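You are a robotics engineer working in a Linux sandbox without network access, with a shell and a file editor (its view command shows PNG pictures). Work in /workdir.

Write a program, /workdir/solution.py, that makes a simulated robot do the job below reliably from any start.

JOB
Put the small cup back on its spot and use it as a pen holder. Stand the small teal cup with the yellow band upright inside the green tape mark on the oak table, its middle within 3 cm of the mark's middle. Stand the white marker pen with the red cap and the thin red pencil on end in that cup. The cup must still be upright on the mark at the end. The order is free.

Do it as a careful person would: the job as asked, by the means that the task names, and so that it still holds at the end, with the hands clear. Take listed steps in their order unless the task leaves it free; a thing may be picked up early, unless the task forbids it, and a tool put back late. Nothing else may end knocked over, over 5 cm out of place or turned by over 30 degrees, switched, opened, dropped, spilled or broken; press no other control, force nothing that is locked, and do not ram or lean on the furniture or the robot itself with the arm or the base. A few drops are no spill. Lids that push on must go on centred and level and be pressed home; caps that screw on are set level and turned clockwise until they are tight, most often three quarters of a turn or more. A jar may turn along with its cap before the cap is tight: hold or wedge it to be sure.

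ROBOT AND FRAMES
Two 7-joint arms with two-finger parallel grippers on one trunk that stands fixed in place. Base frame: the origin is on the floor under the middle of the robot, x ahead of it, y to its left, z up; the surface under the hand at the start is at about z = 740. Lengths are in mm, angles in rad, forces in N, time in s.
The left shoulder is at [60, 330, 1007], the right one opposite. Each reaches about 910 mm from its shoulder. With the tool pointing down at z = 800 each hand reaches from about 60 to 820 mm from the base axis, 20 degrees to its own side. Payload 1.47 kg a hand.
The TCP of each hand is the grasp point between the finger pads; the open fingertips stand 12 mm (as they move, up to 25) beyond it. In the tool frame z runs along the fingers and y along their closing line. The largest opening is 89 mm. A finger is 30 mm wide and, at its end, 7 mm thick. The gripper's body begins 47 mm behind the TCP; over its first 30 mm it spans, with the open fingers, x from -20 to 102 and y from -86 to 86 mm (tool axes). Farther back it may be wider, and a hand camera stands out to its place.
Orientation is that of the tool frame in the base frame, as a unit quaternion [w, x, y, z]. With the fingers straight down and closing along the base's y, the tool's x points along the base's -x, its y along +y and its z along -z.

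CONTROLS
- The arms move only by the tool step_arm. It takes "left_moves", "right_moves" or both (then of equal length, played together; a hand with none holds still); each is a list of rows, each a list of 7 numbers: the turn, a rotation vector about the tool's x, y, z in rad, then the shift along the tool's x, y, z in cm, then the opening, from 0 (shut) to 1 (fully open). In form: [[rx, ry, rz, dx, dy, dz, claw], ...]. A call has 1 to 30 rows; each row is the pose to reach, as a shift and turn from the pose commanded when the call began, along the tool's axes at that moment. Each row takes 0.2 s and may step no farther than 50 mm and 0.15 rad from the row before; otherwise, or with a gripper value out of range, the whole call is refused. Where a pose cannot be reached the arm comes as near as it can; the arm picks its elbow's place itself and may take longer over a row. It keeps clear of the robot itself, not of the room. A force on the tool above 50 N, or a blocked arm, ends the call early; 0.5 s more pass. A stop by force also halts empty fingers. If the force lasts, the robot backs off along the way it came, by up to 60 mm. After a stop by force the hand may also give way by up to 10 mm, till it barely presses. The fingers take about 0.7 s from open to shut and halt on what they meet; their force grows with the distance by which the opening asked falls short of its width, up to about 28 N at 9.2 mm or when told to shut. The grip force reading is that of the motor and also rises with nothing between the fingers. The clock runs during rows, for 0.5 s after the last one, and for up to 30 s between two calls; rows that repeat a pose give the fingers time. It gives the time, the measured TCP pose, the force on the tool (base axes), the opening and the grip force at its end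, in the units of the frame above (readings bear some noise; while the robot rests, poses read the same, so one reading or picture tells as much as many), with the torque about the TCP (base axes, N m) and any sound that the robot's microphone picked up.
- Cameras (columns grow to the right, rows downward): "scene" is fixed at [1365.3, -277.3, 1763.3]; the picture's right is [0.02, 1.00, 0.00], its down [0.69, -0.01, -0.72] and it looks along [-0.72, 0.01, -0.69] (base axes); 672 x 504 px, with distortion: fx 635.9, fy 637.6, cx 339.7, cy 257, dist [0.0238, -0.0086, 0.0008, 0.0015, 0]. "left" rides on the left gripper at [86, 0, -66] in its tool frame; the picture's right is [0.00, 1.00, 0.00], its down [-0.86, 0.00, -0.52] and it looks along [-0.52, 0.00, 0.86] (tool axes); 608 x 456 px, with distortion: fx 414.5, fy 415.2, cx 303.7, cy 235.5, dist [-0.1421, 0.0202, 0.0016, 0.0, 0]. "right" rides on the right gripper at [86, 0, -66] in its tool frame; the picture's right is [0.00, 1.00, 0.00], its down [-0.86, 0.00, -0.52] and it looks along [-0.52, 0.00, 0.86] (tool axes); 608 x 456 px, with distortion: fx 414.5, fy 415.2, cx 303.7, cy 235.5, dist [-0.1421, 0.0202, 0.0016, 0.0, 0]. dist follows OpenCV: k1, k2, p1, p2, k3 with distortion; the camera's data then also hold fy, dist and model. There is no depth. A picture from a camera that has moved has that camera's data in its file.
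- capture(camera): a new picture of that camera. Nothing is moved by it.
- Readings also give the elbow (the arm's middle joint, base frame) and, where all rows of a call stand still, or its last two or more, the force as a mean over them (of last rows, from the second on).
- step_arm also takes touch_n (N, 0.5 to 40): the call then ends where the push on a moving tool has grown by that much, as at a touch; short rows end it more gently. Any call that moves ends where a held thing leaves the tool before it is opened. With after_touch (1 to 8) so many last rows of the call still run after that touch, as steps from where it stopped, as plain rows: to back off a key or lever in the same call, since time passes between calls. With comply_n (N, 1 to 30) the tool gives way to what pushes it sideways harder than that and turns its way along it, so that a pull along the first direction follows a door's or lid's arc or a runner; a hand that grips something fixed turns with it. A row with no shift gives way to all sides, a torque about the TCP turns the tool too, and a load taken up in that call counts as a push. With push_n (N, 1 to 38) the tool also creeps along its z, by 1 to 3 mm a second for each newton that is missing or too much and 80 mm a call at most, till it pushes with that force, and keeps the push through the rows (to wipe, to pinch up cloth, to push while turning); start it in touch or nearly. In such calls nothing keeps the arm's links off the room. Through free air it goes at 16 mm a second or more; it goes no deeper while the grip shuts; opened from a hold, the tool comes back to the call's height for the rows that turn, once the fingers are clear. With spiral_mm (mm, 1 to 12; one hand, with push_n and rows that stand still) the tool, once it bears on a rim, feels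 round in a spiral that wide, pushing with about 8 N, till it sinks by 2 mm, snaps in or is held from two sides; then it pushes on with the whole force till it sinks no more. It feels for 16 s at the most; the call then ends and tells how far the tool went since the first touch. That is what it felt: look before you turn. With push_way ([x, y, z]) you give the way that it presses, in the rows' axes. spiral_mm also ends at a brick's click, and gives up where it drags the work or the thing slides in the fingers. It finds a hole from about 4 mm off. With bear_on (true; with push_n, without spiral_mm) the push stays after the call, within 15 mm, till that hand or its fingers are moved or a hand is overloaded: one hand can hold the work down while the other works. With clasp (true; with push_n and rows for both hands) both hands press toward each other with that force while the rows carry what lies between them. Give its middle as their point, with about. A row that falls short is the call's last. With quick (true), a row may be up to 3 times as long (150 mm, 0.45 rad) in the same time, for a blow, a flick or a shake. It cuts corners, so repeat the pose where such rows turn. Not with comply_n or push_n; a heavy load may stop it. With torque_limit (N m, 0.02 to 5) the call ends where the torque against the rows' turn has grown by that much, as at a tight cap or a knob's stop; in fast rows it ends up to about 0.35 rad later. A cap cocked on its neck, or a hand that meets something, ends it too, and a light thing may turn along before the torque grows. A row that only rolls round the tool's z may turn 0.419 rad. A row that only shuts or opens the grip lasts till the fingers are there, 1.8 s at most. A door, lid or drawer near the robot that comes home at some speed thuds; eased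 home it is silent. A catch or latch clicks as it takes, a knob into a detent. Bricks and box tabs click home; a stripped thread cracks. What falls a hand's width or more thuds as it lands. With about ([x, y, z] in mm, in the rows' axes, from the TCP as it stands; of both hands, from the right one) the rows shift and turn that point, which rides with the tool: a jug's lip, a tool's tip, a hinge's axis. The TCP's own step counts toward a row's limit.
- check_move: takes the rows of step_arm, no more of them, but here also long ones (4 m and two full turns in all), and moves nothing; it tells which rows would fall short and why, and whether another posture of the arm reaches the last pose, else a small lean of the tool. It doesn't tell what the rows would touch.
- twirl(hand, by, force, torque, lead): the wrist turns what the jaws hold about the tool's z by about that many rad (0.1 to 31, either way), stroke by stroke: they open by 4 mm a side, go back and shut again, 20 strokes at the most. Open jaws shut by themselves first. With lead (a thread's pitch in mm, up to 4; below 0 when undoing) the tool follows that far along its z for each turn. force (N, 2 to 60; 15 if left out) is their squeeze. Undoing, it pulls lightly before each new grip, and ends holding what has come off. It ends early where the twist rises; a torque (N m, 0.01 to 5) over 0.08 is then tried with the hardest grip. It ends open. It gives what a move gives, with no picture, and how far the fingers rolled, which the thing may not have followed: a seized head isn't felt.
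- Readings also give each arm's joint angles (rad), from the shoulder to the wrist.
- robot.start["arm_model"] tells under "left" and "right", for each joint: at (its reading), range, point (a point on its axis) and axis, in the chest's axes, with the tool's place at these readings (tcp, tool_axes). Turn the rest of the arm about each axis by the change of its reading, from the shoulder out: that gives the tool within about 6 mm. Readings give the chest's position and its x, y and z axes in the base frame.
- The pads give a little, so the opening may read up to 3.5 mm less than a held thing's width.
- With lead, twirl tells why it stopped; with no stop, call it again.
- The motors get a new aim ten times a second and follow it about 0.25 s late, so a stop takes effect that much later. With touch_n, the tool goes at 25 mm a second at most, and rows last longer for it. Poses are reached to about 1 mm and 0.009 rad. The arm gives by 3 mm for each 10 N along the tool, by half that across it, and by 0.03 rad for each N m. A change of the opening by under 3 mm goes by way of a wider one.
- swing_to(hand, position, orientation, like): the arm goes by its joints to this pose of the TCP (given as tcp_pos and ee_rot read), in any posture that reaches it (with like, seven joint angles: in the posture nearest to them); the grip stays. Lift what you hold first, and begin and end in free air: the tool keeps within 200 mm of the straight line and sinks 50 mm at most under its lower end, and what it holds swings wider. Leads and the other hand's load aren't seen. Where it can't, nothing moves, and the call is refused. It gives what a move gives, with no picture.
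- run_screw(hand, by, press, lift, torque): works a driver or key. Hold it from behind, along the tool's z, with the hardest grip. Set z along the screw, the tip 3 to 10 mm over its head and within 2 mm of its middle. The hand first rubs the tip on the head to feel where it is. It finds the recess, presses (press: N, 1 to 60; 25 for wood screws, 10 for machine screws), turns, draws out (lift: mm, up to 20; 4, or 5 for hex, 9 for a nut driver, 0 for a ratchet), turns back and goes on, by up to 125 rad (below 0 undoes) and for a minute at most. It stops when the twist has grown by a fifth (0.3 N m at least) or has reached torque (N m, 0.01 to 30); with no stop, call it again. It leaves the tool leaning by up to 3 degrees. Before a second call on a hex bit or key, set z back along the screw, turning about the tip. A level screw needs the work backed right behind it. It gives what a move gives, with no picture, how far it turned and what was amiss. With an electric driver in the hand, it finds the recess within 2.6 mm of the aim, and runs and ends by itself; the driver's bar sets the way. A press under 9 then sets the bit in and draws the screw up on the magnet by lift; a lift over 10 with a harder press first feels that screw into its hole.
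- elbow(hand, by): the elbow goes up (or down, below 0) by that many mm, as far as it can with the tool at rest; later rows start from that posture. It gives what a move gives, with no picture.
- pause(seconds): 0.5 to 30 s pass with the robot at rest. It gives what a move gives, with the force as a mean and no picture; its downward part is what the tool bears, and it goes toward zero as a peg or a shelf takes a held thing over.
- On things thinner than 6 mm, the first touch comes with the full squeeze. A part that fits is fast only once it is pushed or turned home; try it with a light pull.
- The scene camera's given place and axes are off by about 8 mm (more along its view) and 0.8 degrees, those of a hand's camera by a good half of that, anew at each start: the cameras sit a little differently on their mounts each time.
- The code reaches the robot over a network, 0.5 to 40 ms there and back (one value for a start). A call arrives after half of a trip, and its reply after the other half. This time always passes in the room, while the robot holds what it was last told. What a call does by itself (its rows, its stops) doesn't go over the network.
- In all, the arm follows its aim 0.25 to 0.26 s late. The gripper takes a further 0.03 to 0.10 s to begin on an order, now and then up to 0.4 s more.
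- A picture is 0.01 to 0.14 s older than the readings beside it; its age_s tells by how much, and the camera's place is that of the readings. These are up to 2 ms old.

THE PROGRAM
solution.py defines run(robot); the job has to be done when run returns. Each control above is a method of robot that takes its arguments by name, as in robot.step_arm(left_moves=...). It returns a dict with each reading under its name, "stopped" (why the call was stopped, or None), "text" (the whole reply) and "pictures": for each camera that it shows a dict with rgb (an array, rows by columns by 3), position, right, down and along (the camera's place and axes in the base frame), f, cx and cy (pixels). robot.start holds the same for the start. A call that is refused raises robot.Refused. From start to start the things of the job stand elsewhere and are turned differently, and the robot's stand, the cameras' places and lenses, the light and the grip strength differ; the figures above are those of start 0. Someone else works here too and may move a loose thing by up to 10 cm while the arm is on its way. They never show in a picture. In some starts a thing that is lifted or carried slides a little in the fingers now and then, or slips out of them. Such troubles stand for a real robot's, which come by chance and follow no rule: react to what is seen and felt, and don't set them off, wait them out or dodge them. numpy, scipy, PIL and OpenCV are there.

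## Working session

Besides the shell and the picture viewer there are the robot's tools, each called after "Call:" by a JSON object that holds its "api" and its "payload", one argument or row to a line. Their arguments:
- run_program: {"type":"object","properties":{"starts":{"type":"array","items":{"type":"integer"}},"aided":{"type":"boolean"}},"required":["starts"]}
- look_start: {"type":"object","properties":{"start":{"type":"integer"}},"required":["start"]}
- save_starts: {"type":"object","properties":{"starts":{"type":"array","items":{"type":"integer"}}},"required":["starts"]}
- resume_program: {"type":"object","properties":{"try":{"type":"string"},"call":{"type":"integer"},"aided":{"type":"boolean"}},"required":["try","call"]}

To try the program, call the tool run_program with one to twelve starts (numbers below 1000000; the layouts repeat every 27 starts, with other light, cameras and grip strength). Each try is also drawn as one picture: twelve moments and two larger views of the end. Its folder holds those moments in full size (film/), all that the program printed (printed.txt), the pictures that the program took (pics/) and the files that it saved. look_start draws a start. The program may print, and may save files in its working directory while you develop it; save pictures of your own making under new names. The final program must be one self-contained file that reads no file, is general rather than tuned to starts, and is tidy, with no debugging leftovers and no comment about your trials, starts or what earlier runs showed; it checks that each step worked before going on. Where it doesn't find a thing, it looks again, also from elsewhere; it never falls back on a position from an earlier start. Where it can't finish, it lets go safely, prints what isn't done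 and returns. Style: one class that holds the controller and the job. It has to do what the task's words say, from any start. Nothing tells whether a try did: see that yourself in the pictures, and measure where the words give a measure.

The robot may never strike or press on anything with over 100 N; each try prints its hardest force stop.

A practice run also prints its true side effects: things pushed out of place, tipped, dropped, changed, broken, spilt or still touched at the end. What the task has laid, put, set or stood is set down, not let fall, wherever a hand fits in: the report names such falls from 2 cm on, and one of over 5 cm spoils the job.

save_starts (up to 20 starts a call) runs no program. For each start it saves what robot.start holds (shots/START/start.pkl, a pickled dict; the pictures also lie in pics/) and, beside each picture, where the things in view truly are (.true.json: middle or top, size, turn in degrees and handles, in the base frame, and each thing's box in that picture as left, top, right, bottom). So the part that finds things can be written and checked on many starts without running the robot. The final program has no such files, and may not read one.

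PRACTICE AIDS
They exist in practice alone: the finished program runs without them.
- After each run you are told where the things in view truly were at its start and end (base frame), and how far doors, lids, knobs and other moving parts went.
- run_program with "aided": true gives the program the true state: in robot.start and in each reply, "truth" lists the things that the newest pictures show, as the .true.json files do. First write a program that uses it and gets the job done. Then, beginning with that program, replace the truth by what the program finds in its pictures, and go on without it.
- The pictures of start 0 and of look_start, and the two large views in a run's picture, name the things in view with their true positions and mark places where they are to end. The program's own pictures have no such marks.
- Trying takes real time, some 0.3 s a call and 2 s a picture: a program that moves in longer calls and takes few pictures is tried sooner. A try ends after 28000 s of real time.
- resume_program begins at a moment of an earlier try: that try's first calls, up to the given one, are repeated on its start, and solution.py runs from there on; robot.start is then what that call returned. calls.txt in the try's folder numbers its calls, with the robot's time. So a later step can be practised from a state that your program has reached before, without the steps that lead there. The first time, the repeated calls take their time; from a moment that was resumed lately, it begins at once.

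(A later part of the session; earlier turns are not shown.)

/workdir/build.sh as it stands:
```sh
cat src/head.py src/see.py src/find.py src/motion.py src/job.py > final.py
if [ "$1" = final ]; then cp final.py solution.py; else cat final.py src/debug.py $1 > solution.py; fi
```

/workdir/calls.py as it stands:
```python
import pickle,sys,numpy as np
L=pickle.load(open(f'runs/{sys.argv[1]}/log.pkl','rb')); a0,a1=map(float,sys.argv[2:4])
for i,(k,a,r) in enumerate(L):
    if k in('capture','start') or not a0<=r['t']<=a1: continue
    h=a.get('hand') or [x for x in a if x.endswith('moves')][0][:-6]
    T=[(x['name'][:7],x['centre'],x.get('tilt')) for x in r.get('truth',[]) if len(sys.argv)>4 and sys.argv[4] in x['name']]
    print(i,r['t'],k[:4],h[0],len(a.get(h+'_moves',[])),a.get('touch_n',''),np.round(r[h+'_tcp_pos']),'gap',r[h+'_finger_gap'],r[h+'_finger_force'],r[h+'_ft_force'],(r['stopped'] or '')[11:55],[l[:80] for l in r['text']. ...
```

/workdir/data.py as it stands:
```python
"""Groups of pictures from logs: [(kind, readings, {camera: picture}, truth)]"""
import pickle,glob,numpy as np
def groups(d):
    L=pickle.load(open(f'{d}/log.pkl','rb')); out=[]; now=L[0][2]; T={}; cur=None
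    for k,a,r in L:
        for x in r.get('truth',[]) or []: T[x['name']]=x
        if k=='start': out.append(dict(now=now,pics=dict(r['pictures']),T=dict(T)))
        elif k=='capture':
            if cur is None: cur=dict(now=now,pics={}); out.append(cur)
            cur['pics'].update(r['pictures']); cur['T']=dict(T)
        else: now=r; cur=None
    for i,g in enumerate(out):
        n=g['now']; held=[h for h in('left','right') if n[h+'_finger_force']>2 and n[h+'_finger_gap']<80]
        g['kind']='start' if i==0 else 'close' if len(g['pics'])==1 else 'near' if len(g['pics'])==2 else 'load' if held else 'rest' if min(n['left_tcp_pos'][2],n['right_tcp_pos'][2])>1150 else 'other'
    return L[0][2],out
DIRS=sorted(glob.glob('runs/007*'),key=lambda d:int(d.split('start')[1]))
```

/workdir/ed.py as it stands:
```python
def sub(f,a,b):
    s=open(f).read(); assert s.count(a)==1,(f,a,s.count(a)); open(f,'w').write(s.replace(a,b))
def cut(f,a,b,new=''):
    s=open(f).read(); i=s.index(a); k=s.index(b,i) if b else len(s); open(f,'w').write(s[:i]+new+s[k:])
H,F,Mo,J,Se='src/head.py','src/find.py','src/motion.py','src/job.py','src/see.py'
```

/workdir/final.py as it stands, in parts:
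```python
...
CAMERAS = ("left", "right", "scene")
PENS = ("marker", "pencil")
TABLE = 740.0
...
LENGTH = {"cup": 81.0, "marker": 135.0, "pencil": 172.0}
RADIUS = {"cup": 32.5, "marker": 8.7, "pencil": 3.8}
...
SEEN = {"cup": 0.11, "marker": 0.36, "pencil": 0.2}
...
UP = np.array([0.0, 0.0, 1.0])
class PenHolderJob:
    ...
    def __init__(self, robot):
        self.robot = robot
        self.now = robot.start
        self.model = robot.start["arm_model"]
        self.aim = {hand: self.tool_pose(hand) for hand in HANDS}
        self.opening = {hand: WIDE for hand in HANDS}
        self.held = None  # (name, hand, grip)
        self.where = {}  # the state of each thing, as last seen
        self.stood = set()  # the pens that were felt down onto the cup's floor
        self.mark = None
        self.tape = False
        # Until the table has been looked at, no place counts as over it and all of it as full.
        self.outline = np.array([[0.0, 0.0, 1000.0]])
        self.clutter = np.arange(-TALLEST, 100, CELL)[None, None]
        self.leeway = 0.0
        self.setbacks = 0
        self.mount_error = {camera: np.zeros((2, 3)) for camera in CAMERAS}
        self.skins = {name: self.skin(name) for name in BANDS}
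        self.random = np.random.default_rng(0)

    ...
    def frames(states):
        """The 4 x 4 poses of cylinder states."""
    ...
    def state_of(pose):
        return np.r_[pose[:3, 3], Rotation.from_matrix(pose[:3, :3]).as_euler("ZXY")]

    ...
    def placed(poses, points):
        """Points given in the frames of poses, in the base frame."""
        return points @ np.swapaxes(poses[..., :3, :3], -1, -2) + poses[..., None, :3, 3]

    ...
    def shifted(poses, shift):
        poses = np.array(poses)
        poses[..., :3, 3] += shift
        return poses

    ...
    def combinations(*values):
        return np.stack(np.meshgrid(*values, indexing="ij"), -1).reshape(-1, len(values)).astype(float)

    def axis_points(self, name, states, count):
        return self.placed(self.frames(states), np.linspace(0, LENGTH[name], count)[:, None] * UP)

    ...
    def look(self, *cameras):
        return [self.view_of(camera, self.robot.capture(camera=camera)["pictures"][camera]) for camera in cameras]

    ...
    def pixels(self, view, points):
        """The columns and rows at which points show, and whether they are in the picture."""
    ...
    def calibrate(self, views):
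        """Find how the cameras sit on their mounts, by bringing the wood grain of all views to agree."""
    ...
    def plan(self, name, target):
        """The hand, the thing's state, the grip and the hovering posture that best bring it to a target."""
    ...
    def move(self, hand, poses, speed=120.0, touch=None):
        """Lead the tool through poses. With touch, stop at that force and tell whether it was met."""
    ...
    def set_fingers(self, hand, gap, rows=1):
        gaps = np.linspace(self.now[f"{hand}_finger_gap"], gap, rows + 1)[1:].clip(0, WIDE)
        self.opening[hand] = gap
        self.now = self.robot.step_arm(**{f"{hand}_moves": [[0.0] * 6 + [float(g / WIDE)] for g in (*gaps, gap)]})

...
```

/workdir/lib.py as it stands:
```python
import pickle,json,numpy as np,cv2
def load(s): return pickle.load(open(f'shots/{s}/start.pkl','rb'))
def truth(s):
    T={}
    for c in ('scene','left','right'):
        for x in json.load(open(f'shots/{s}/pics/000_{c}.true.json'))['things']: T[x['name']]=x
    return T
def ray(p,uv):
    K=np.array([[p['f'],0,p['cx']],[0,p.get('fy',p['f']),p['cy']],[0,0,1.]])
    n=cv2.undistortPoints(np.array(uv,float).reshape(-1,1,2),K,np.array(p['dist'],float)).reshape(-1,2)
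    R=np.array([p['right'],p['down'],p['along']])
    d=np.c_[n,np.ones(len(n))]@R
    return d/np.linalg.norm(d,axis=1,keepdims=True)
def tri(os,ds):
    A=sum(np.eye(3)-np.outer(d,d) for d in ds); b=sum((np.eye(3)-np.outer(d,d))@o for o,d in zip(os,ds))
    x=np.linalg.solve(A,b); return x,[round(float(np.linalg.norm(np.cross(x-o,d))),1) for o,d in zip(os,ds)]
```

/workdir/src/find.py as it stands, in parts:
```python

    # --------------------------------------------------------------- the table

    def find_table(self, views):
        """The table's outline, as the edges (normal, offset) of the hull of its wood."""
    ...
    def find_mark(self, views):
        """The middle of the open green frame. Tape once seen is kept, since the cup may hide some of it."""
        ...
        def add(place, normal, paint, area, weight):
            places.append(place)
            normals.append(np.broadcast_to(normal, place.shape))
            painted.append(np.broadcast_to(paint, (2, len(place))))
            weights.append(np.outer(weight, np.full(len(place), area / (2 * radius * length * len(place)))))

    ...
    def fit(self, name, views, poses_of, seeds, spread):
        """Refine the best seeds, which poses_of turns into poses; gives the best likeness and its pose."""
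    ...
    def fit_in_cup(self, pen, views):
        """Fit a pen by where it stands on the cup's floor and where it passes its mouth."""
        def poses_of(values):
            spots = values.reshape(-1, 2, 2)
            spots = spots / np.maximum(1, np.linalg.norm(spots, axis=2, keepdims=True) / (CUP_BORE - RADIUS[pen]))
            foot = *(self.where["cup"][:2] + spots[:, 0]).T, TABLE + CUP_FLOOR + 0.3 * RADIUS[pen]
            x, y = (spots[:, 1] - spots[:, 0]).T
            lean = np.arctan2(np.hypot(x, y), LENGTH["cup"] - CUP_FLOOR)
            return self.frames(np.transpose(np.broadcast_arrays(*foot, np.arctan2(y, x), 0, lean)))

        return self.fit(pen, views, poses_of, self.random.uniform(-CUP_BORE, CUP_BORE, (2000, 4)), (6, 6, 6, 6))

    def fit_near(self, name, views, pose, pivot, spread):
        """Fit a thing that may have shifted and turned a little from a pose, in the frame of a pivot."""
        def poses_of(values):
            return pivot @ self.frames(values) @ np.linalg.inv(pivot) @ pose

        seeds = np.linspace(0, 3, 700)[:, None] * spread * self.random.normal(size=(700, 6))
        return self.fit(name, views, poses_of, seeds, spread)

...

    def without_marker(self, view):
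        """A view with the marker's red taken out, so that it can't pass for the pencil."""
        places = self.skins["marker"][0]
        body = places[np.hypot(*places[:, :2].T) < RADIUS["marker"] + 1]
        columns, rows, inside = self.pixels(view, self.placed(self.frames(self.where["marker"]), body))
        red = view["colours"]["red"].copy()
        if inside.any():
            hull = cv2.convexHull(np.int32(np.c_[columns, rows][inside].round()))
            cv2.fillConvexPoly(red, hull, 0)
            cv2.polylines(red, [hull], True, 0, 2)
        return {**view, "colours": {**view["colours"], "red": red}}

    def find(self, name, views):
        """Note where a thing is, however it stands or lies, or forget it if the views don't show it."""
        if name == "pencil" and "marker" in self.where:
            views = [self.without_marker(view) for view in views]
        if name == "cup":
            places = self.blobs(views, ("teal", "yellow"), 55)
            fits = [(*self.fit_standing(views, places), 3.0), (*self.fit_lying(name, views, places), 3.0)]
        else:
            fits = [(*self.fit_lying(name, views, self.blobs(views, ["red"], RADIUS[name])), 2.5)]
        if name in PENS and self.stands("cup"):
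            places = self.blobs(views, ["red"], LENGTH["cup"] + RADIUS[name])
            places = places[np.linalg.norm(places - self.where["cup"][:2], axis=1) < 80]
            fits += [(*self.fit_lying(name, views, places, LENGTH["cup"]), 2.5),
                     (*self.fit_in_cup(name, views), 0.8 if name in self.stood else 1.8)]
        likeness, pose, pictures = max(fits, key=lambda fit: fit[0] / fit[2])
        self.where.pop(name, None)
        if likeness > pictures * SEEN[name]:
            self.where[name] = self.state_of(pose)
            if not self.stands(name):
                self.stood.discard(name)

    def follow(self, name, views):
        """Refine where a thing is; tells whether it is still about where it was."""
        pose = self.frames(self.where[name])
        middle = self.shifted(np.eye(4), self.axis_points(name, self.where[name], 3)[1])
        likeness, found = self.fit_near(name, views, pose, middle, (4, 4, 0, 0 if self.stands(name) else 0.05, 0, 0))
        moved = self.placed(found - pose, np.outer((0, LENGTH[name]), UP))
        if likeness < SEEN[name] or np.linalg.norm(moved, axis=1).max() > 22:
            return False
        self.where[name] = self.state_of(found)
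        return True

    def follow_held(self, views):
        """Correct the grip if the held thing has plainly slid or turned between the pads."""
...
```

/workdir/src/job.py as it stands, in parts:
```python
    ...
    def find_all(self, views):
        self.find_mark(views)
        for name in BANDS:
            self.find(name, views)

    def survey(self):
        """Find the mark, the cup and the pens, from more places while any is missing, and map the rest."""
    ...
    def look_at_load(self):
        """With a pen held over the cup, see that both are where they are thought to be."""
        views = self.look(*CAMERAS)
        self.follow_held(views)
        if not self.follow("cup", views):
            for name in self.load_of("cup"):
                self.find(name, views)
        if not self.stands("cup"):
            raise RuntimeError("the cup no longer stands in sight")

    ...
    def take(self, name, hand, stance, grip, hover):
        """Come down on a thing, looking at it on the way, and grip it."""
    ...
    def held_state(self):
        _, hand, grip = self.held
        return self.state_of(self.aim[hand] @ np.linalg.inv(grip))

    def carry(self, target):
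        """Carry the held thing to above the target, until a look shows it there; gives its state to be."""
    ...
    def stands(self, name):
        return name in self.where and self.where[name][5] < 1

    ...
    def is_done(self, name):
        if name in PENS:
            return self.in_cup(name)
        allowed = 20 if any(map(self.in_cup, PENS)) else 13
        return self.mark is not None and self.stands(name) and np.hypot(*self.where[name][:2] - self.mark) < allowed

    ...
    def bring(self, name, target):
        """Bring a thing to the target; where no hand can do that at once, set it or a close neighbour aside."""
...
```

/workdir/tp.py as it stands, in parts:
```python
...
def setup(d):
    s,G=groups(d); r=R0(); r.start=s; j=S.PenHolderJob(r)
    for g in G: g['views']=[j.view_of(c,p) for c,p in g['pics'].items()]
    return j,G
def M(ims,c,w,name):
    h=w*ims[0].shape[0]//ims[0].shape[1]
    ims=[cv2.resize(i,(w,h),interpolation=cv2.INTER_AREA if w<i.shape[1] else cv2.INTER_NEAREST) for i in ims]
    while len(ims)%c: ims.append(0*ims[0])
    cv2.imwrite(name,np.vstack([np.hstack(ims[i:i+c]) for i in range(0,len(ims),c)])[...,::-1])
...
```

Call:
{"api": "run_program", "payload": {
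  "starts": [4,7,8,9,15,16,19,20,22,23,24,25],
  "aided": true
}}

```text
start 4: the program ran to its end; ended at 200 s after 135 calls; force stops 0; side effects: none; picture: runs/009_start4/film.png
truly, at the start (base frame, mm): small cup middle [579.0, 61.0, 780.0], turned 173.0 degrees; green tape mark top [617.0, 195.0, 740.0], turned 90.0 degrees; marker pen middle [785.0, -282.0, 749.0], turned 152.0 degrees; pencil middle [416.0, 16.0, 744.0], turned -27.0 degrees; foam windscreen middle [430.0, -133.0, 777.0], turned 154.0 degrees; microphone middle [376.0, -105.0, 768.0], turned 154.0 degrees; microphone mute button middle [344.0, -90.0, 783.0], slid to -0.0 (shut 0.0, open 2.0); black speaker middle [264.0, 169.0, 802.0], turned -38.0 degrees
truly, at the end (base frame, mm): small cup middle [617.0, 194.0, 780.0], turned -167.0 degrees; green tape mark top [617.0, 195.0, 740.0], turned 90.0 degrees; marker pen middle [627.0, 206.0, 811.0], turned 48.0 degrees; pencil middle [632.0, 197.0, 828.0], turned -104.0 degrees
truly, parts that move: microphone mute button slides from 0 (shut) to 2 (open) mm: -0 at the start, -0 to -0 on the way, -0 at the end; speaker volume up button slides from 0 (shut) to 2 (open) mm: -0 at the start, -0 to -0 on the way, -0 at the end; yellow pole clamp slides from -547 (shut) to 514 (open) mm: -0 at the start, -0 to -0 on the way, -0 at the end; clamp thumb screw turns from 0 (shut) to 180 (open) degrees: 0 at the start, 0 to 0 on the way, 0 at the end; speaker play button slides from 0 (shut) to 2 (open) mm: -0 at the start, -0 to -0 on the way, -0 at the end; speaker volume down button slides from 0 (shut) to 2 (open) mm: -0 at the start, -0 to -0 on the way, -0 at the end; speaker power button slides from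 0 (shut) to 2 (open) mm: -0 at the start, -0 to -0 on the way, -0 at the end
Setback at 61 s: the marker is no longer where it was
Not done: the pencil wasn't seen standing in the cup.
real 509 cpu 55

start 7: the program ran to its end; ended at 142 s after 104 calls; force stops 0; side effects: none; picture: runs/009_start7/film.png
truly, at the start (base frame, mm): small cup middle [582.0, -298.0, 780.0], turned -74.0 degrees; green tape mark top [583.0, -394.0, 740.0], turned -90.0 degrees; marker pen middle [306.0, -188.0, 749.0], turned -59.0 degrees; pencil middle [730.0, -266.0, 744.0], turned -69.0 degrees
truly, at the end (base frame, mm): small cup middle [585.0, -392.0, 780.0], turned -74.0 degrees; green tape mark top [583.0, -394.0, 740.0], turned -90.0 degrees; marker pen middle [594.0, -407.0, 811.0], turned -44.0 degrees; pencil middle [573.0, -411.0, 816.0], turned 72.0 degrees
truly, parts that move: microphone mute button slides from 0 (shut) to 2 (open) mm: -0 at the start, -0 to -0 on the way, -0 at the end; yellow pole clamp slides from -547 (shut) to 514 (open) mm: -0 at the start, -0 to -0 on the way, -0 at the end; clamp thumb screw turns from 0 (shut) to 180 (open) degrees: 0 at the start, 0 to 0 on the way, 0 at the end
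Done: the cup stands on its mark with the marker and the pencil in it.
real 336 cpu 28

start 8: the program ran to its end; ended at 170 s after 121 calls; force stops 0; side effects: none; picture: runs/009_start8/film.png
truly, at the start (base frame, mm): small cup middle [883.0, -70.0, 780.0], turned -77.0 degrees; green tape mark top [617.0, 195.0, 740.0], turned 90.0 degrees; marker pen middle [637.0, -79.0, 749.0], turned -113.0 degrees; pencil middle [474.0, 148.0, 744.0], turned 82.0 degrees; foam windscreen middle [430.0, -133.0, 777.0], turned 154.0 degrees; microphone middle [376.0, -105.0, 768.0], turned 154.0 degrees; microphone mute button middle [344.0, -90.0, 783.0], slid to -0.0 (shut 0.0, open 2.0); black speaker middle [264.0, 169.0, 802.0], turned -38.0 degrees; red tomato tub middle [310.0, -530.0, 780.0], turned 120.0 degrees
truly, at the end (base frame, mm): small cup middle [619.0, 191.0, 780.0], turned -57.0 degrees; marker pen middle [622.0, 208.0, 811.0], turned -97.0 degrees; pencil middle [612.0, 214.0, 818.0], turned -101.0 degrees
truly, parts that move: microphone mute button slides from 0 (shut) to 2 (open) mm: -0 at the start, -0 to -0 on the way, -0 at the end; speaker volume up button slides from 0 (shut) to 2 (open) mm: -0 at the start, -0 to -0 on the way, -0 at the end; yellow pole clamp slides from -547 (shut) to 514 (open) mm: -0 at the start, -0 to -0 on the way, -0 at the end
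Setback at 64 s: the marker is no longer where it was
Done: the cup stands on its mark with the marker and the pencil in it.
real 451 cpu 34

start 9: the program ran to its end; ended at 143 s after 103 calls; force stops 0; side effects: none; picture: runs/009_start9/film.png
truly, at the start (base frame, mm): small cup middle [596.0, 269.0, 780.0], turned 164.0 degrees; green tape mark top [617.0, 195.0, 740.0], turned 90.0 degrees; marker pen middle [737.0, -239.0, 749.0], turned -24.0 degrees; pencil middle [386.0, 69.0, 744.0], turned -59.0 degrees; black speaker middle [264.0, 169.0, 802.0], turned -38.0 degrees; microphone mute button middle [344.0, -90.0, 783.0], slid to -0.0 (shut 0.0, open 2.0); foam windscreen middle [430.0, -133.0, 777.0], turned 154.0 degrees; microphone middle [376.0, -105.0, 768.0], turned 154.0 degrees
truly, at the end (base frame, mm): small cup middle [616.0, 191.0, 780.0], turned -176.0 degrees; marker pen middle [621.0, 207.0, 811.0], turned -117.0 degrees; pencil middle [635.0, 206.0, 819.0], turned 67.0 degrees
truly, parts that move: microphone mute button slides from 0 (shut) to 2 (open) mm: -0 at the start, -0 to -0 on the way, -0 at the end; speaker volume up button slides from 0 (shut) to 2 (open) mm: -0 at the start, -0 to -0 on the way, -0 at the end; speaker volume down button slides from 0 (shut) to 2 (open) mm: -0 at the start, -0 to -0 on the way, -0 at the end; speaker power button slides from 0 (shut) to 2 (open) mm: -0 at the start, -0 to -0 on the way, -0 at the end
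Done: the cup stands on its mark with the marker and the pencil in it.
real 377 cpu 28

start 15: the program ran to its end; ended at 140 s after 102 calls; force stops 0; side effects: none; picture: runs/009_start15/film.png
truly, at the start (base frame, mm): small cup middle [673.0, 172.0, 780.0], turned 48.0 degrees; green tape mark top [617.0, 194.0, 740.0], turned 90.0 degrees; marker pen middle [754.0, -69.0, 749.0], turned -154.0 degrees; pencil middle [430.0, 133.0, 744.0], turned 140.0 degrees; foam windscreen middle [430.0, -133.0, 777.0], turned 154.0 degrees; black speaker middle [264.0, 169.0, 802.0], turned -38.0 degrees; microphone middle [375.0, -106.0, 768.0], turned 154.0 degrees; microphone mute button middle [344.0, -90.0, 783.0], slid to -0.0 (shut 0.0, open 2.0)
truly, at the end (base frame, mm): small cup middle [606.0, 196.0, 780.0], turned 48.0 degrees; marker pen middle [617.0, 196.0, 807.0], turned 3.0 degrees; pencil middle [628.0, 185.0, 818.0], turned -177.0 degrees
truly, parts that move: microphone mute button slides from 0 (shut) to 2 (open) mm: -0 at the start, -0 to -0 on the way, -0 at the end; speaker volume up button slides from 0 (shut) to 2 (open) mm: -0 at the start, -0 to -0 on the way, -0 at the end
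Done: the cup stands on its mark with the marker and the pencil in it.
real 379 cpu 29

start 16: the program ran to its end; ended at 138 s after 103 calls; force stops 0; side effects: none; picture: runs/009_start16/film.png
truly, at the start (base frame, mm): small cup middle [595.0, 286.0, 780.0], turned 97.0 degrees; green tape mark top [617.0, 195.0, 740.0], turned 90.0 degrees; marker pen middle [635.0, -238.0, 749.0], turned -110.0 degrees; pencil middle [430.0, 197.0, 744.0], turned 115.0 degrees; foam windscreen middle [430.0, -133.0, 777.0], turned 154.0 degrees; microphone mute button middle [344.0, -90.0, 783.0], slid to -0.0 (shut 0.0, open 2.0); microphone middle [376.0, -105.0, 768.0], turned 154.0 degrees; black speaker middle [264.0, 169.0, 802.0], turned -38.0 degrees
truly, at the end (base frame, mm): small cup middle [617.0, 193.0, 780.0], turned 96.0 degrees; marker pen middle [620.0, 210.0, 811.0], turned -111.0 degrees; pencil middle [635.0, 207.0, 817.0], turned -120.0 degrees
truly, parts that move: microphone mute button slides from 0 (shut) to 2 (open) mm: -0 at the start, -0 to -0 on the way, -0 at the end; speaker volume up button slides from 0 (shut) to 2 (open) mm: -0 at the start, -0 to -0 on the way, -0 at the end; speaker power button slides from 0 (shut) to 2 (open) mm: -0 at the start, -0 to -0 on the way, -0 at the end
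Done: the cup stands on its mark with the marker and the pencil in it.
real 317 cpu 28

start 19: the program ran to its end; ended at 238 s after 185 calls; force stops 0; side effects: none; picture: runs/009_start19/film.png
truly, at the start (base frame, mm): small cup middle [779.0, 84.0, 780.0], turned 88.0 degrees; green tape mark top [617.0, 194.0, 740.0], turned 90.0 degrees; marker pen middle [755.0, -242.0, 749.0], turned 10.0 degrees; pencil middle [550.0, 60.0, 744.0], turned -115.0 degrees; microphone mute button middle [344.0, -90.0, 783.0], slid to -0.0 (shut 0.0, open 2.0); foam windscreen middle [430.0, -133.0, 777.0], turned 154.0 degrees; microphone middle [375.0, -106.0, 768.0], turned 154.0 degrees; black speaker middle [264.0, 169.0, 802.0], turned -38.0 degrees
truly, at the end (base frame, mm): small cup middle [617.0, 192.0, 780.0], turned 108.0 degrees; green tape mark top [617.0, 194.0, 740.0], turned 90.0 degrees; marker pen middle [612.0, 190.0, 812.0], turned 75.0 degrees; pencil middle [629.0, 212.0, 818.0], turned 83.0 degrees
truly, parts that move: microphone mute button slides from 0 (shut) to 2 (open) mm: -0 at the start, -0 to -0 on the way, -0 at the end; speaker volume up button slides from 0 (shut) to 2 (open) mm: -0 at the start, -0 to -0 on the way, -0 at the end; yellow pole clamp slides from -547 (shut) to 514 (open) mm: -0 at the start, -0 to -0 on the way, -0 at the end
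Setback at 70 s: the marker has left the fingers
Setback at 150 s: the pencil has left the fingers
Setback at 180 s: the pencil has left the fingers
Done: the cup stands on its mark with the marker and the pencil in it.
real 503 cpu 49

start 20: the program ran to its end; ended at 144 s after 105 calls; force stops 0; side effects: none; picture: runs/009_start20/film.png
truly, at the start (base frame, mm): small cup middle [574.0, 191.0, 780.0], turned 8.0 degrees; green tape mark top [617.0, 195.0, 740.0], turned 90.0 degrees; marker pen middle [683.0, -209.0, 749.0], turned 90.0 degrees; pencil middle [699.0, 33.0, 744.0], turned -148.0 degrees; foam windscreen middle [430.0, -133.0, 777.0], turned 154.0 degrees; microphone middle [376.0, -105.0, 768.0], turned 154.0 degrees; microphone mute button middle [344.0, -90.0, 783.0], slid to -0.0 (shut 0.0, open 2.0); black speaker middle [264.0, 169.0, 802.0], turned -38.0 degrees
truly, at the end (base frame, mm): small cup middle [622.0, 194.0, 780.0], turned 29.0 degrees; marker pen middle [632.0, 209.0, 811.0], turned 72.0 degrees; pencil middle [621.0, 218.0, 818.0], turned 71.0 degrees
truly, parts that move: microphone mute button slides from 0 (shut) to 2 (open) mm: -0 at the start, -0 to -0 on the way, -0 at the end; speaker volume up button slides from 0 (shut) to 2 (open) mm: -0 at the start, -0 to -0 on the way, -0 at the end
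Done: the cup stands on its mark with the marker and the pencil in it.
real 337 cpu 28

start 22: the program ran to its end; ended at 203 s after 152 calls; force stops 0; side effects: none; picture: runs/009_start22/film.png
truly, at the start (base frame, mm): small cup middle [639.0, 240.0, 780.0], turned 128.0 degrees; green tape mark top [617.0, 194.0, 740.0], turned 90.0 degrees; marker pen middle [643.0, -238.0, 749.0], turned -43.0 degrees; pencil middle [478.0, 231.0, 744.0], turned 32.0 degrees; microphone mute button middle [344.0, -90.0, 783.0], slid to -0.0 (shut 0.0, open 2.0); foam windscreen middle [430.0, -133.0, 777.0], turned 154.0 degrees; black speaker middle [264.0, 169.0, 802.0], turned -38.0 degrees; microphone middle [375.0, -106.0, 768.0], turned 154.0 degrees
truly, at the end (base frame, mm): small cup middle [615.0, 189.0, 780.0], turned 168.0 degrees; green tape mark top [617.0, 194.0, 740.0], turned 90.0 degrees; marker pen middle [631.0, 197.0, 810.0], turned -151.0 degrees; pencil middle [629.0, 208.0, 817.0], turned -151.0 degrees
truly, parts that move: microphone mute button slides from 0 (shut) to 2 (open) mm: -0 at the start, -0 to -0 on the way, -0 at the end; speaker volume up button slides from 0 (shut) to 2 (open) mm: -0 at the start, -0 to -0 on the way, -0 at the end; yellow pole clamp slides from -547 (shut) to 514 (open) mm: -0 at the start, -0 to -0 on the way, -0 at the end
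Setback at 68 s: the marker has left the fingers
Setback at 100 s: the marker has left the fingers
Done: the cup stands on its mark with the marker and the pencil in it.
real 467 cpu 40

start 23: the program ran to its end; ended at 152 s after 116 calls; force stops 0; side effects: none; picture: runs/009_start23/film.png
truly, at the start (base frame, mm): small cup middle [597.0, 200.0, 780.0], turned 7.0 degrees; green tape mark top [617.0, 244.0, 740.0], turned 90.0 degrees; marker pen middle [611.0, 82.0, 749.0], turned 148.0 degrees; pencil middle [443.0, 291.0, 744.0], turned 157.0 degrees; foam windscreen middle [430.0, -83.0, 777.0], turned 154.0 degrees; microphone middle [375.0, -56.0, 768.0], turned 154.0 degrees; microphone mute button middle [344.0, -40.0, 783.0], slid to -0.0 (shut 0.0, open 2.0); black speaker middle [264.0, 219.0, 802.0], turned -38.0 degrees
truly, at the end (base frame, mm): small cup middle [616.0, 242.0, 780.0], turned 9.0 degrees; green tape mark top [617.0, 244.0, 740.0], turned 90.0 degrees; marker pen middle [622.0, 259.0, 811.0], turned 77.0 degrees; pencil middle [639.0, 246.0, 817.0], turned 21.0 degrees
truly, parts that move: microphone mute button slides from 0 (shut) to 2 (open) mm: -0 at the start, -0 to -0 on the way, -0 at the end; speaker volume up button slides from 0 (shut) to 2 (open) mm: -0 at the start, -0 to -0 on the way, -0 at the end
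Setback at 23 s: the cup is no longer where it was
Done: the cup stands on its mark with the marker and the pencil in it.
real 364 cpu 36

start 24: the program ran to its end; ended at 174 s after 126 calls; force stops 0; side effects: none; picture: runs/009_start24/film.png
truly, at the start (base frame, mm): small cup middle [645.0, 67.0, 780.0], turned 104.0 degrees; green tape mark top [617.0, 194.0, 740.0], turned 90.0 degrees; marker pen middle [699.0, -47.0, 749.0], turned -24.0 degrees; pencil middle [462.0, 133.0, 744.0], turned 135.0 degrees; black speaker middle [264.0, 169.0, 802.0], turned -38.0 degrees; microphone mute button middle [344.0, -90.0, 783.0], slid to -0.0 (shut 0.0, open 2.0); foam windscreen middle [430.0, -133.0, 777.0], turned 154.0 degrees; microphone middle [375.0, -106.0, 768.0], turned 154.0 degrees
truly, at the end (base frame, mm): small cup middle [617.0, 192.0, 780.0], turned 144.0 degrees; green tape mark top [617.0, 194.0, 740.0], turned 90.0 degrees; marker pen middle [630.0, 202.0, 810.0], turned -149.0 degrees; pencil middle [641.0, 193.0, 819.0], turned 27.0 degrees
truly, parts that move: microphone mute button slides from 0 (shut) to 2 (open) mm: -0 at the start, -0 to -0 on the way, -0 at the end; speaker volume up button slides from 0 (shut) to 2 (open) mm: -0 at the start, -0 to -0 on the way, -0 at the end
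Setback at 67 s: the fingers missed the marker
Done: the cup stands on its mark with the marker and the pencil in it.
real 400 cpu 35

start 25: the program ran to its end; ended at 144 s after 103 calls; force stops 0; side effects: none; picture: runs/009_start25/film.png
truly, at the start (base frame, mm): small cup middle [687.0, -101.0, 780.0], turned 95.0 degrees; green tape mark top [617.0, 194.0, 740.0], turned 90.0 degrees; marker pen middle [791.0, -236.0, 749.0], turned 40.0 degrees; pencil middle [428.0, 127.0, 744.0], turned -175.0 degrees; black speaker middle [264.0, 169.0, 802.0], turned -38.0 degrees; microphone mute button middle [344.0, -90.0, 783.0], slid to -0.0 (shut 0.0, open 2.0); foam windscreen middle [430.0, -133.0, 777.0], turned 154.0 degrees; microphone middle [375.0, -106.0, 768.0], turned 154.0 degrees
truly, at the end (base frame, mm): small cup middle [617.0, 193.0, 780.0], turned 155.0 degrees; green tape mark top [617.0, 194.0, 740.0], turned 90.0 degrees; marker pen middle [624.0, 208.0, 811.0], turned -118.0 degrees; pencil middle [638.0, 201.0, 817.0], turned -134.0 degrees
truly, parts that move: microphone mute button slides from 0 (shut) to 2 (open) mm: -0 at the start, -0 to -0 on the way, -0 at the end; speaker volume up button slides from 0 (shut) to 2 (open) mm: -0 at the start, -0 to -0 on the way, -0 at the end
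Done: the cup stands on its mark with the marker and the pencil in it.
real 314 cpu 29
```

```bash
cd /workdir && export OMP_NUM_THREADS=1 && python calls.py 009_start24 56 68 marker | cut -c1-150; sed 's/array//g; s/np.float64//g; s/  */ /g' runs/009_start4/notes.txt | grep "in_cup\|feel" | tail -10 | cut -c1-130; cat > crop.py <<'E'
from tp import *
ims=[]
for d in sys.argv[2:]:
    j,G=setup(f'runs/{d}'); V=G[0]['views']+G[1]['views']+G[2]['views']; j.calibrate(V)
    print(G[-1]['T']['pencil'],G[-1]['T']['marker pen'])
    for g in G[-int(sys.argv[1]):]:
      for v in g['views']:
        c,r,_=j.pixels(v,np.array([g['T']['small cup']['centre']])+[0,0,60]); c,r=int(c[0]),int(r[0]); w=int(250*v['lens'][0,0]/np.linalg.norm(v['position']-g['T']['small cup']['centre']))
        for im in (g['pics'][v['camera']]['rgb'],np.uint8(255*np.dstack([v['colours']['red'],.4*v['colours']['table'],v['colours']['white']]))):
            ims.append(cv2.getRectSubPix(np.ascontiguousarray(im),(w,w),(c,r)))
M(ims,8,190,'v/a.png')
E
python crop.py 5 009_start4
```

```text
37 56.5 swin l 0  [632. -16. 860.] gap 88.6 0.0 [-0.6, 0.6, -1.2]  [] ('marker ', [699.0, -47.0, 749.0], 0)
40 58.5 step l 5  [648. -25. 793.] gap 44.7 0.0 [-0.3, 0.2, 0.9]  [] ('marker ', [752.0, -69.0, 749.0], 0)
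43 60.0 step l 3  [673. -33. 787.] gap 44.7 0.1 [0.0, 0.5, -0.6]  [] ('marker ', [752.0, -69.0, 749.0], 0)
44 61.3 step l 4 3 [673. -33. 774.] gap 44.7 0.0 [0.3, -1.0, 0.0]  [] ('marker ', [752.0, -69.0, 749.0], 0)
45 63.2 step l 8 3 [672. -33. 767.] gap 44.7 0.1 [0.4, -0.3, -0.2] row 7 (left hand): the force on the tool cha [] ('marker ', [752.0, -69.0, 749.0], 
46 64.0 step l 1  [672. -33. 769.] gap 44.7 0.2 [0.1, 0.6, 0.6]  [] ('marker ', [752.0, -69.0, 749.0], 0)
47 65.5 step l 4  [672. -33. 769.] gap 26.3 0.0 [-0.4, 0.2, 0.0]  [] ('marker ', [752.0, -69.0, 749.0], 0)
48 66.8 step l 2  [672. -33. 769.] gap 0.1 22.5 [0.1, -0.8, -0.2]  [] ('marker ', [755.0, -71.0, 749.0], 0)
 129.7 feel_down -1.3
 148.0 feel_down 1.9
 159.4 fit ('marker', 'fit_in_cup', 5, 1.14, ([613.11, 191.88, 746.61, 0.85, 0. , 0.32]))
 159.4 fit ('pencil', 'fit_in_cup', 5, 0.16, ([629.25, 170.9 , 745.14, 1.36, 0. , 0.3 ]))
 166.6 fit ('marker', 'fit_in_cup', 7, 1.56, ([611.24, 191.07, 746.61, 0.81, 0. , 0.34]))
 166.6 fit ('pencil', 'fit_in_cup', 7, 0.09, ([620.87, 173. , 745.14, 1.2 , 0. , 0.31]))
 175.2 fit ('marker', 'fit_in_cup', 9, 1.84, ([611.43, 191.8 , 746.61, 0.81, 0. , 0.34]))
 175.2 fit ('pencil', 'fit_in_cup', 9, 0.02, ([616.37, 218.91, 745.14, -0.32, 0. , 0.19]))
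 187.1 fit ('marker', 'fit_in_cup', 11, 2.55, ([611.56, 192.98, 746.61, 0.8 , 0. , 0.33]))
 187.1 fit ('pencil', 'fit_in_cup', 11, 0.04, ([634.41, 216.98, 745.14, -0.76, 0. , 0.07]))
{'name': 'pencil', 'centre': [632.0, 197.0, 828.0], 'size': [172.0, 8.0, 8.0], 'yaw': -104.0, 'tilt': 73, 'foot_top_z': [744.0, 911.0]} {'name': 'marker pen', 'centre': [627.0, 206.0, 811.0], 'size': [135.0, 20.0, 18.0], 'yaw': 48.0, 'tilt': 72, 'foot_top_z': [744.0, 879.0]}
```

View /workdir/v/a.png

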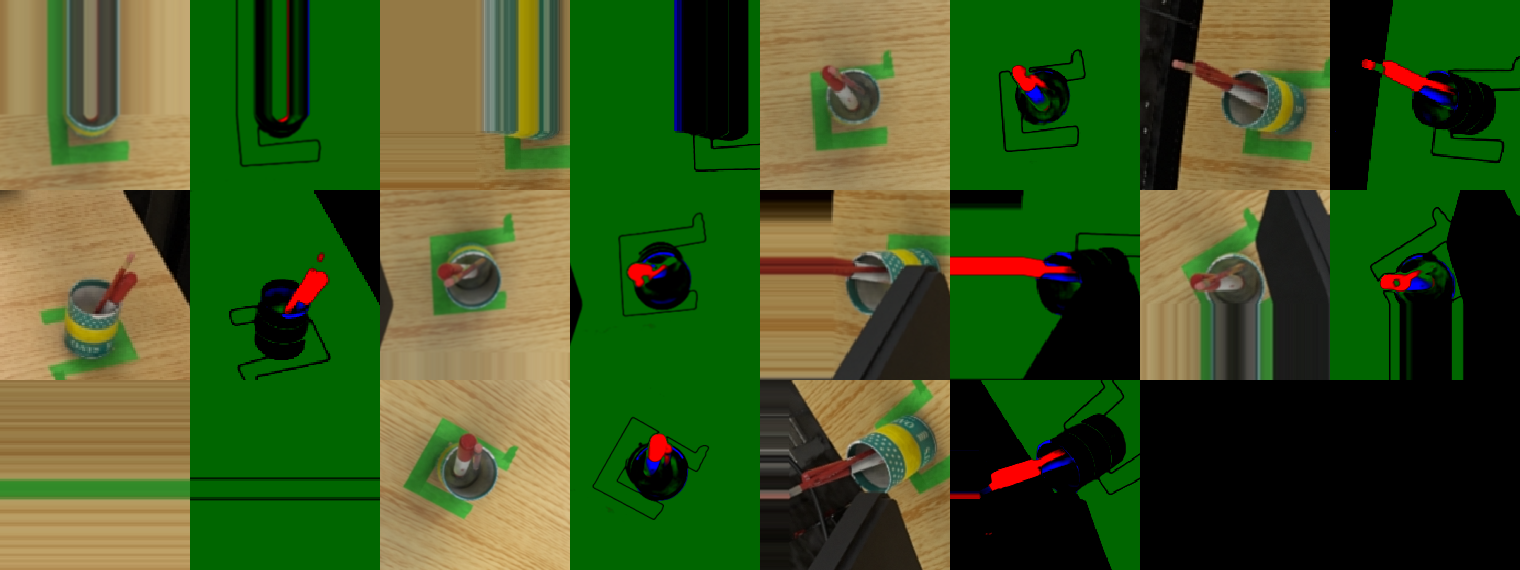

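```bash
cd /workdir && export OMP_NUM_THREADS=1 && python - <<'E'
from ed import *
cut(F,'    def without_marker','    def find(','''    def without_marker(self, view):
        """A view with the red at the marker's ends taken out, so that it can't pass for the pencil."""
        places, red = self.skins["marker"][0], view["colours"]["red"].copy()
        body = places[np.hypot(*places[:, :2].T) < RADIUS["marker"] + 1]
        columns, rows, inside = self.pixels(view, self.placed(self.frames(self.where["marker"]), body))
        for end in (0, LENGTH["marker"]):
            cap = inside & (np.abs(body[:, 2] - end) < 50)
            if cap.any():
                hull = cv2.convexHull(np.int32(np.c_[columns, rows][cap].round()))
                cv2.fillConvexPoly(red, hull, 0)
                cv2.polylines(red, [hull], True, 0, 2)
        return {**view, "colours": {**view["colours"], "red": red}}

''')
sub(F,'''        middle = self.shifted(np.eye(4), self.axis_points(name, self.where[name], 3)[1])
        likeness, found = self.fit_near(name, views, pose, middle, (4, 4, 0, 0 if self.stands(name) else 0.05, 0, 0))
''','''        middle = self.frames([*self.axis_points(name, self.where[name], 3)[1], self.where[name][3], 0, 0])
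        spread = (6, 6, 0, 0, 0, 0) if self.stands(name) else (16, 3, 0, 0.04, 0, 0)
        likeness, found = self.fit_near(name, views, pose, middle, spread)
''')
sub(F,'(2000, 4)','(5000, 4)')
E
cat > t15.py <<'E'
from tp import *
for d in sorted(glob.glob('runs/00[89]*'))[int(sys.argv[1])::2]:
    j,G=setup(d); V=G[0]['views']+G[1]['views']+G[2]['views']; j.calibrate(V); j.find_table(V)
    R=[G[i-1]['views']+g['views'] for i,g in enumerate(G) if g['kind']=='rest']; F=[]; fit=j.fit
    def f(*a): r=fit(*a); F.append(round(float(r[0]),2)); return r
    j.fit=f; o=[]
    for V in R[-2:]:
        for n in N:
            j.stood={'pencil','marker'}; F.clear(); j.find(n,V)
            if n!='cup': o.append(F[-1])
    print(d[5:],o)
E
(python t15.py 0 > f1.txt & python t15.py 1 > f2.txt; wait; paste f1.txt f2.txt); cat runs/00[89]*/notes.txt | grep "fit_near', 3" | sed 's/array//g; s/np.float64//g; s/  */ /g' | awk '{print $3,$6}' | sort | tr -d "(',"| awk '{a[$1]=a[$1]" "$2} END{for(k in a) print k,a[k]}'; cat runs/00[89]*/notes.txt | grep "fit_near', 2" | sed 's/array//g; s/np.float64//g; s/  */ /g' | awk '{print $3,$6}' | sort | tr -d "(',"| awk '{a[$1]=a[$1]" "$2} END{for(k in a) print k,substr(a[k],1,90)}'
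```

```text
008_start0 [1.96, -0.0, 1.35, 0.55]	008_start1 [2.19, 0.01, 2.21, 0.78]
008_start10 [1.5, -0.03, 1.52, 0.43]	008_start12 [1.33, 0.0, 1.29, 0.58]
008_start13 [1.2, -0.02, 1.21, 0.4]	008_start14 [1.6, 0.01, 1.49, 0.99]
008_start17 [1.16, -0.01, 1.09, 0.76]	008_start2 [1.67, -0.0, 1.03, 0.49]
008_start21 [1.62, 0.0, 1.49, 0.65]	008_start3 [1.26, 0.01, 1.23, 0.58]
008_start5 [1.28, -0.0, 1.22, 0.47]	008_start6 [1.55, -0.01, 1.4, 0.82]
009_start15 [1.08, -0.03, 1.09, 0.35]	009_start16 [1.64, 0.02, 1.51, 0.85]
009_start19 [0.9, -0.0, 0.9, 1.0]	009_start20 [1.44, 0.01, 1.36, 0.59]
009_start22 [1.54, -0.02, 1.54, 0.43]	009_start23 [1.39, 0.01, 1.24, 0.77]
009_start24 [1.54, -0.02, 1.45, 0.73]	009_start25 [1.34, 0.01, 1.23, 0.72]
009_start4 [1.5, -0.02, 1.14, 0.41]	009_start7 [1.57, -0.02, 1.61, 1.12]
009_start8 [1.59, 0.02, 1.69, 0.53]	009_start9 [1.53, 0.03, 1.48, 0.78]
pencil  0.15 0.23 0.33 0.4 0.47 0.49 0.49 0.56 0.58 0.59 0.63 0.67 0.69 0.72 0.72 0.77 0.78 0.78 0.81 0.85 0.9 0.91 1.01 1.05 1.05 1.16
marker  0.22 0.32 0.34 0.36 0.4 0.42 0.47 0.53 0.54 0.6 0.6 0.61 0.65 0.67 0.7 0.81 0.95 0.97 1.06 1.27 1.31 1.46 1.5 1.56 1.6
cup  0.15 0.15 0.23 0.3 0.32 0.42 0.44 0.45 0.46 0.49 0.49 0.49 0.53 0.53 0.53 0.54 0.56 0.57 0.58 0.65 0.65 0.65 0.65 0.66 0.68 0.7 0.72 0.74 0.76 0.78 0.79 0.79 0.79 0.84 0.84 0.84 0.85 0.88 0.93 0.93 1.0 1.0 1.06 1.06 1.06 1.07 1.09 1.13 1.16 1.17 1.25
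pencil  0.58 0.6 0.65 0.73 0.77 0.82 0.83 0.86 0.88 0.93 0.94 0.95 0.95 0.96 0.96 0.98 0.99 1.01 
marker  -1.1 -1.15 -1.19 0.26 0.34 0.58 0.78 0.82 0.91 1.15 1.15 1.17 1.2 1.2 1.22 1.23 1.25 1.31
cup  -0.13 0.37 0.4 0.41 0.43 0.45 0.48 0.55 0.55 0.58 0.59 0.62 0.62 0.63 0.63 0.63 0.64 0.64
```

```bash
cd /workdir && export OMP_NUM_THREADS=1 && python - <<'E'
from ed import *
sub(F,'''"""Note where a thing is, however it stands or lies, or forget it if the views don't show it."""''','''"""Note where a thing is, however it stands or lies; tells whether the views show it."""''')
sub(F,'''        self.where.pop(name, None)
        if likeness > pictures * SEEN[name]:
            self.where[name] = self.state_of(pose)
            if not self.stands(name):
                self.stood.discard(name)
''','''        if likeness < pictures * SEEN[name]:
            return False
        self.where[name] = self.state_of(pose)
        if not self.stands(name):
            self.stood.discard(name)
        return True
''')
sub(J,'''        self.find_mark(views)
''','''        self.where = {}
        self.find_mark(views)
''')
cut(J,'        views = self.look(*CAMERAS)\n        self.follow_held','    # ------','''        views, cup = self.look(*CAMERAS), self.where["cup"]
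        self.follow_held(views)
        if self.follow("cup", views):
            return
        if self.find("cup", views):
            for pen in filter(self.in_cup, PENS):
                self.where[pen][:2] += self.where["cup"][:2] - cup[:2]
                self.find(pen, views)
        # The hand may hide the cup; it is gone only where the table shows in its place.
        if not self.stands("cup") or self.likeness("cup", views, self.frames([self.where["cup"]]))[0] < -SEEN["cup"]:
            raise RuntimeError("the cup no longer stands where it did")

''')
from lib import *
SC={8:'A',3:'A',9:'B',7:'B',12:'C1',16:'C2',20:'D1',25:'D2',15:'D3',10:'D4',23:'E',13:'E'}
open('src/scen.py','w').write('\n_SC='+repr({int(load(s)['left_tcp_pos'][0]*10+.5)*100000+int(abs(load(s)['left_tcp_pos'][1])):(v,load(s)['left_tcp_pos']) for s,v in SC.items()})+'\n')
E
cat > src/scen_body.py <<'E'
def _scen():
    J=PenHolderJob; survey=J.survey; look=J.look_at_load; take=J.take; seen=set()
    def kind(s): return min(_SC.values(),key=lambda v:np.linalg.norm(np.array(v[1])-s.robot.start['left_tcp_pos']))[0]
    def once(k):
        if k in seen: return False
        seen.add(k); print('STAGING',k); return True
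    H=np.radians(np.arange(-180,180,20))
    def to(goals,entry=16.): return lambda n:(np.array(goals,float),np.zeros(len(goals)),entry)
    def slip(s):
        h=s.held[1]; s.set_fingers(h,2*RADIUS[s.held[0]]+16); s.robot.pause(seconds=.5); s.set_fingers(h,0.)
    def lying(n,mid,hs,z=0): return [[mid[0]-LENGTH[n]/2*np.cos(h),mid[1]-LENGTH[n]/2*np.sin(h),TABLE+RADIUS[n]+z,h,0,np.pi/2] for h in hs]
    def drop(s,n,goals):
        s.take(n,*s.plan(n,to(goals)(n))); s.carry(to(goals)); slip(s); s.move(s.held[1],[s.shifted(s.aim[s.held[1]],UP)])
    def sv(s):
        survey(s); k=kind(s); g=-np.sign(s.mark[1]); n=sum(map(s.in_cup,PENS))
        if k=='A' and n and s.is_done('cup') and once(f'A{n}'): s.bring('cup',to(s.combinations(s.mark[0]+(60 if n==1 else -70),s.mark[1]+g*(30 if n==1 else 60),TABLE,H,0,0)))
        elif k=='B' and once(k): s.bring('cup',to(s.combinations(s.mark[0]-40,s.mark[1]+g*170,TABLE+32.5,H,0,np.pi/2)))
        elif k=='D1' and s.is_done('cup') and once(k): drop(s,'pencil',lying('pencil',s.where['cup'][:2]+[0,g*44],[0,np.pi],15))
        elif k=='D2' and once(k): s.bring('marker',to(lying('marker',s.mark,H)))
        elif k=='D3' and once(k): drop(s,'pencil',lying('pencil',s.mark+[-175,-275],np.radians([154,-26]),25))
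        elif k=='D4' and once(k): m=s.where['marker']; drop(s,'pencil',lying('pencil',s.axis_points('marker',m,3)[1],m[3]+np.array([.7,.7+np.pi]),10))
        elif k=='D5' and once(k): m=s.where['marker']; drop(s,'pencil',lying('pencil',s.axis_points('marker',m,3)[1][:2]+17*np.array([-np.sin(m[3]),np.cos(m[3])]),m[3]+np.array([0,np.pi]),8))
        else: return
        survey(s)
    def ll(s):
        k=kind(s); n,h,grip=s.held
        if k=='C1' and n=='marker' and once(k): slip(s)
        if k=='C2' and n=='pencil' and once(k):
            d=s.held_state()[:2]-s.where['cup'][:2]; s.move(h,[s.shifted(s.aim[h],np.r_[d/np.hypot(*d)*36-d,0])]); slip(s)
        look(s)
    def tk(s,n,*a):
        take(s,n,*a)
        if kind(s)=='E' and n in PENS and once('E'+n):
            pads=s.frames([0,0,18,0,0,0]); s.held=(*s.held[:2],s.held[2]@pads@s.frames([12,0,0,0,0,.22*s.random.choice([-1,1])])@np.linalg.inv(pads))
    J.survey=sv; J.look_at_load=ll; J.take=tk
_scen()
E
sh build.sh "src/scen.py src/scen_body.py"; python -c "import solution"
```

```text
(no output)
```

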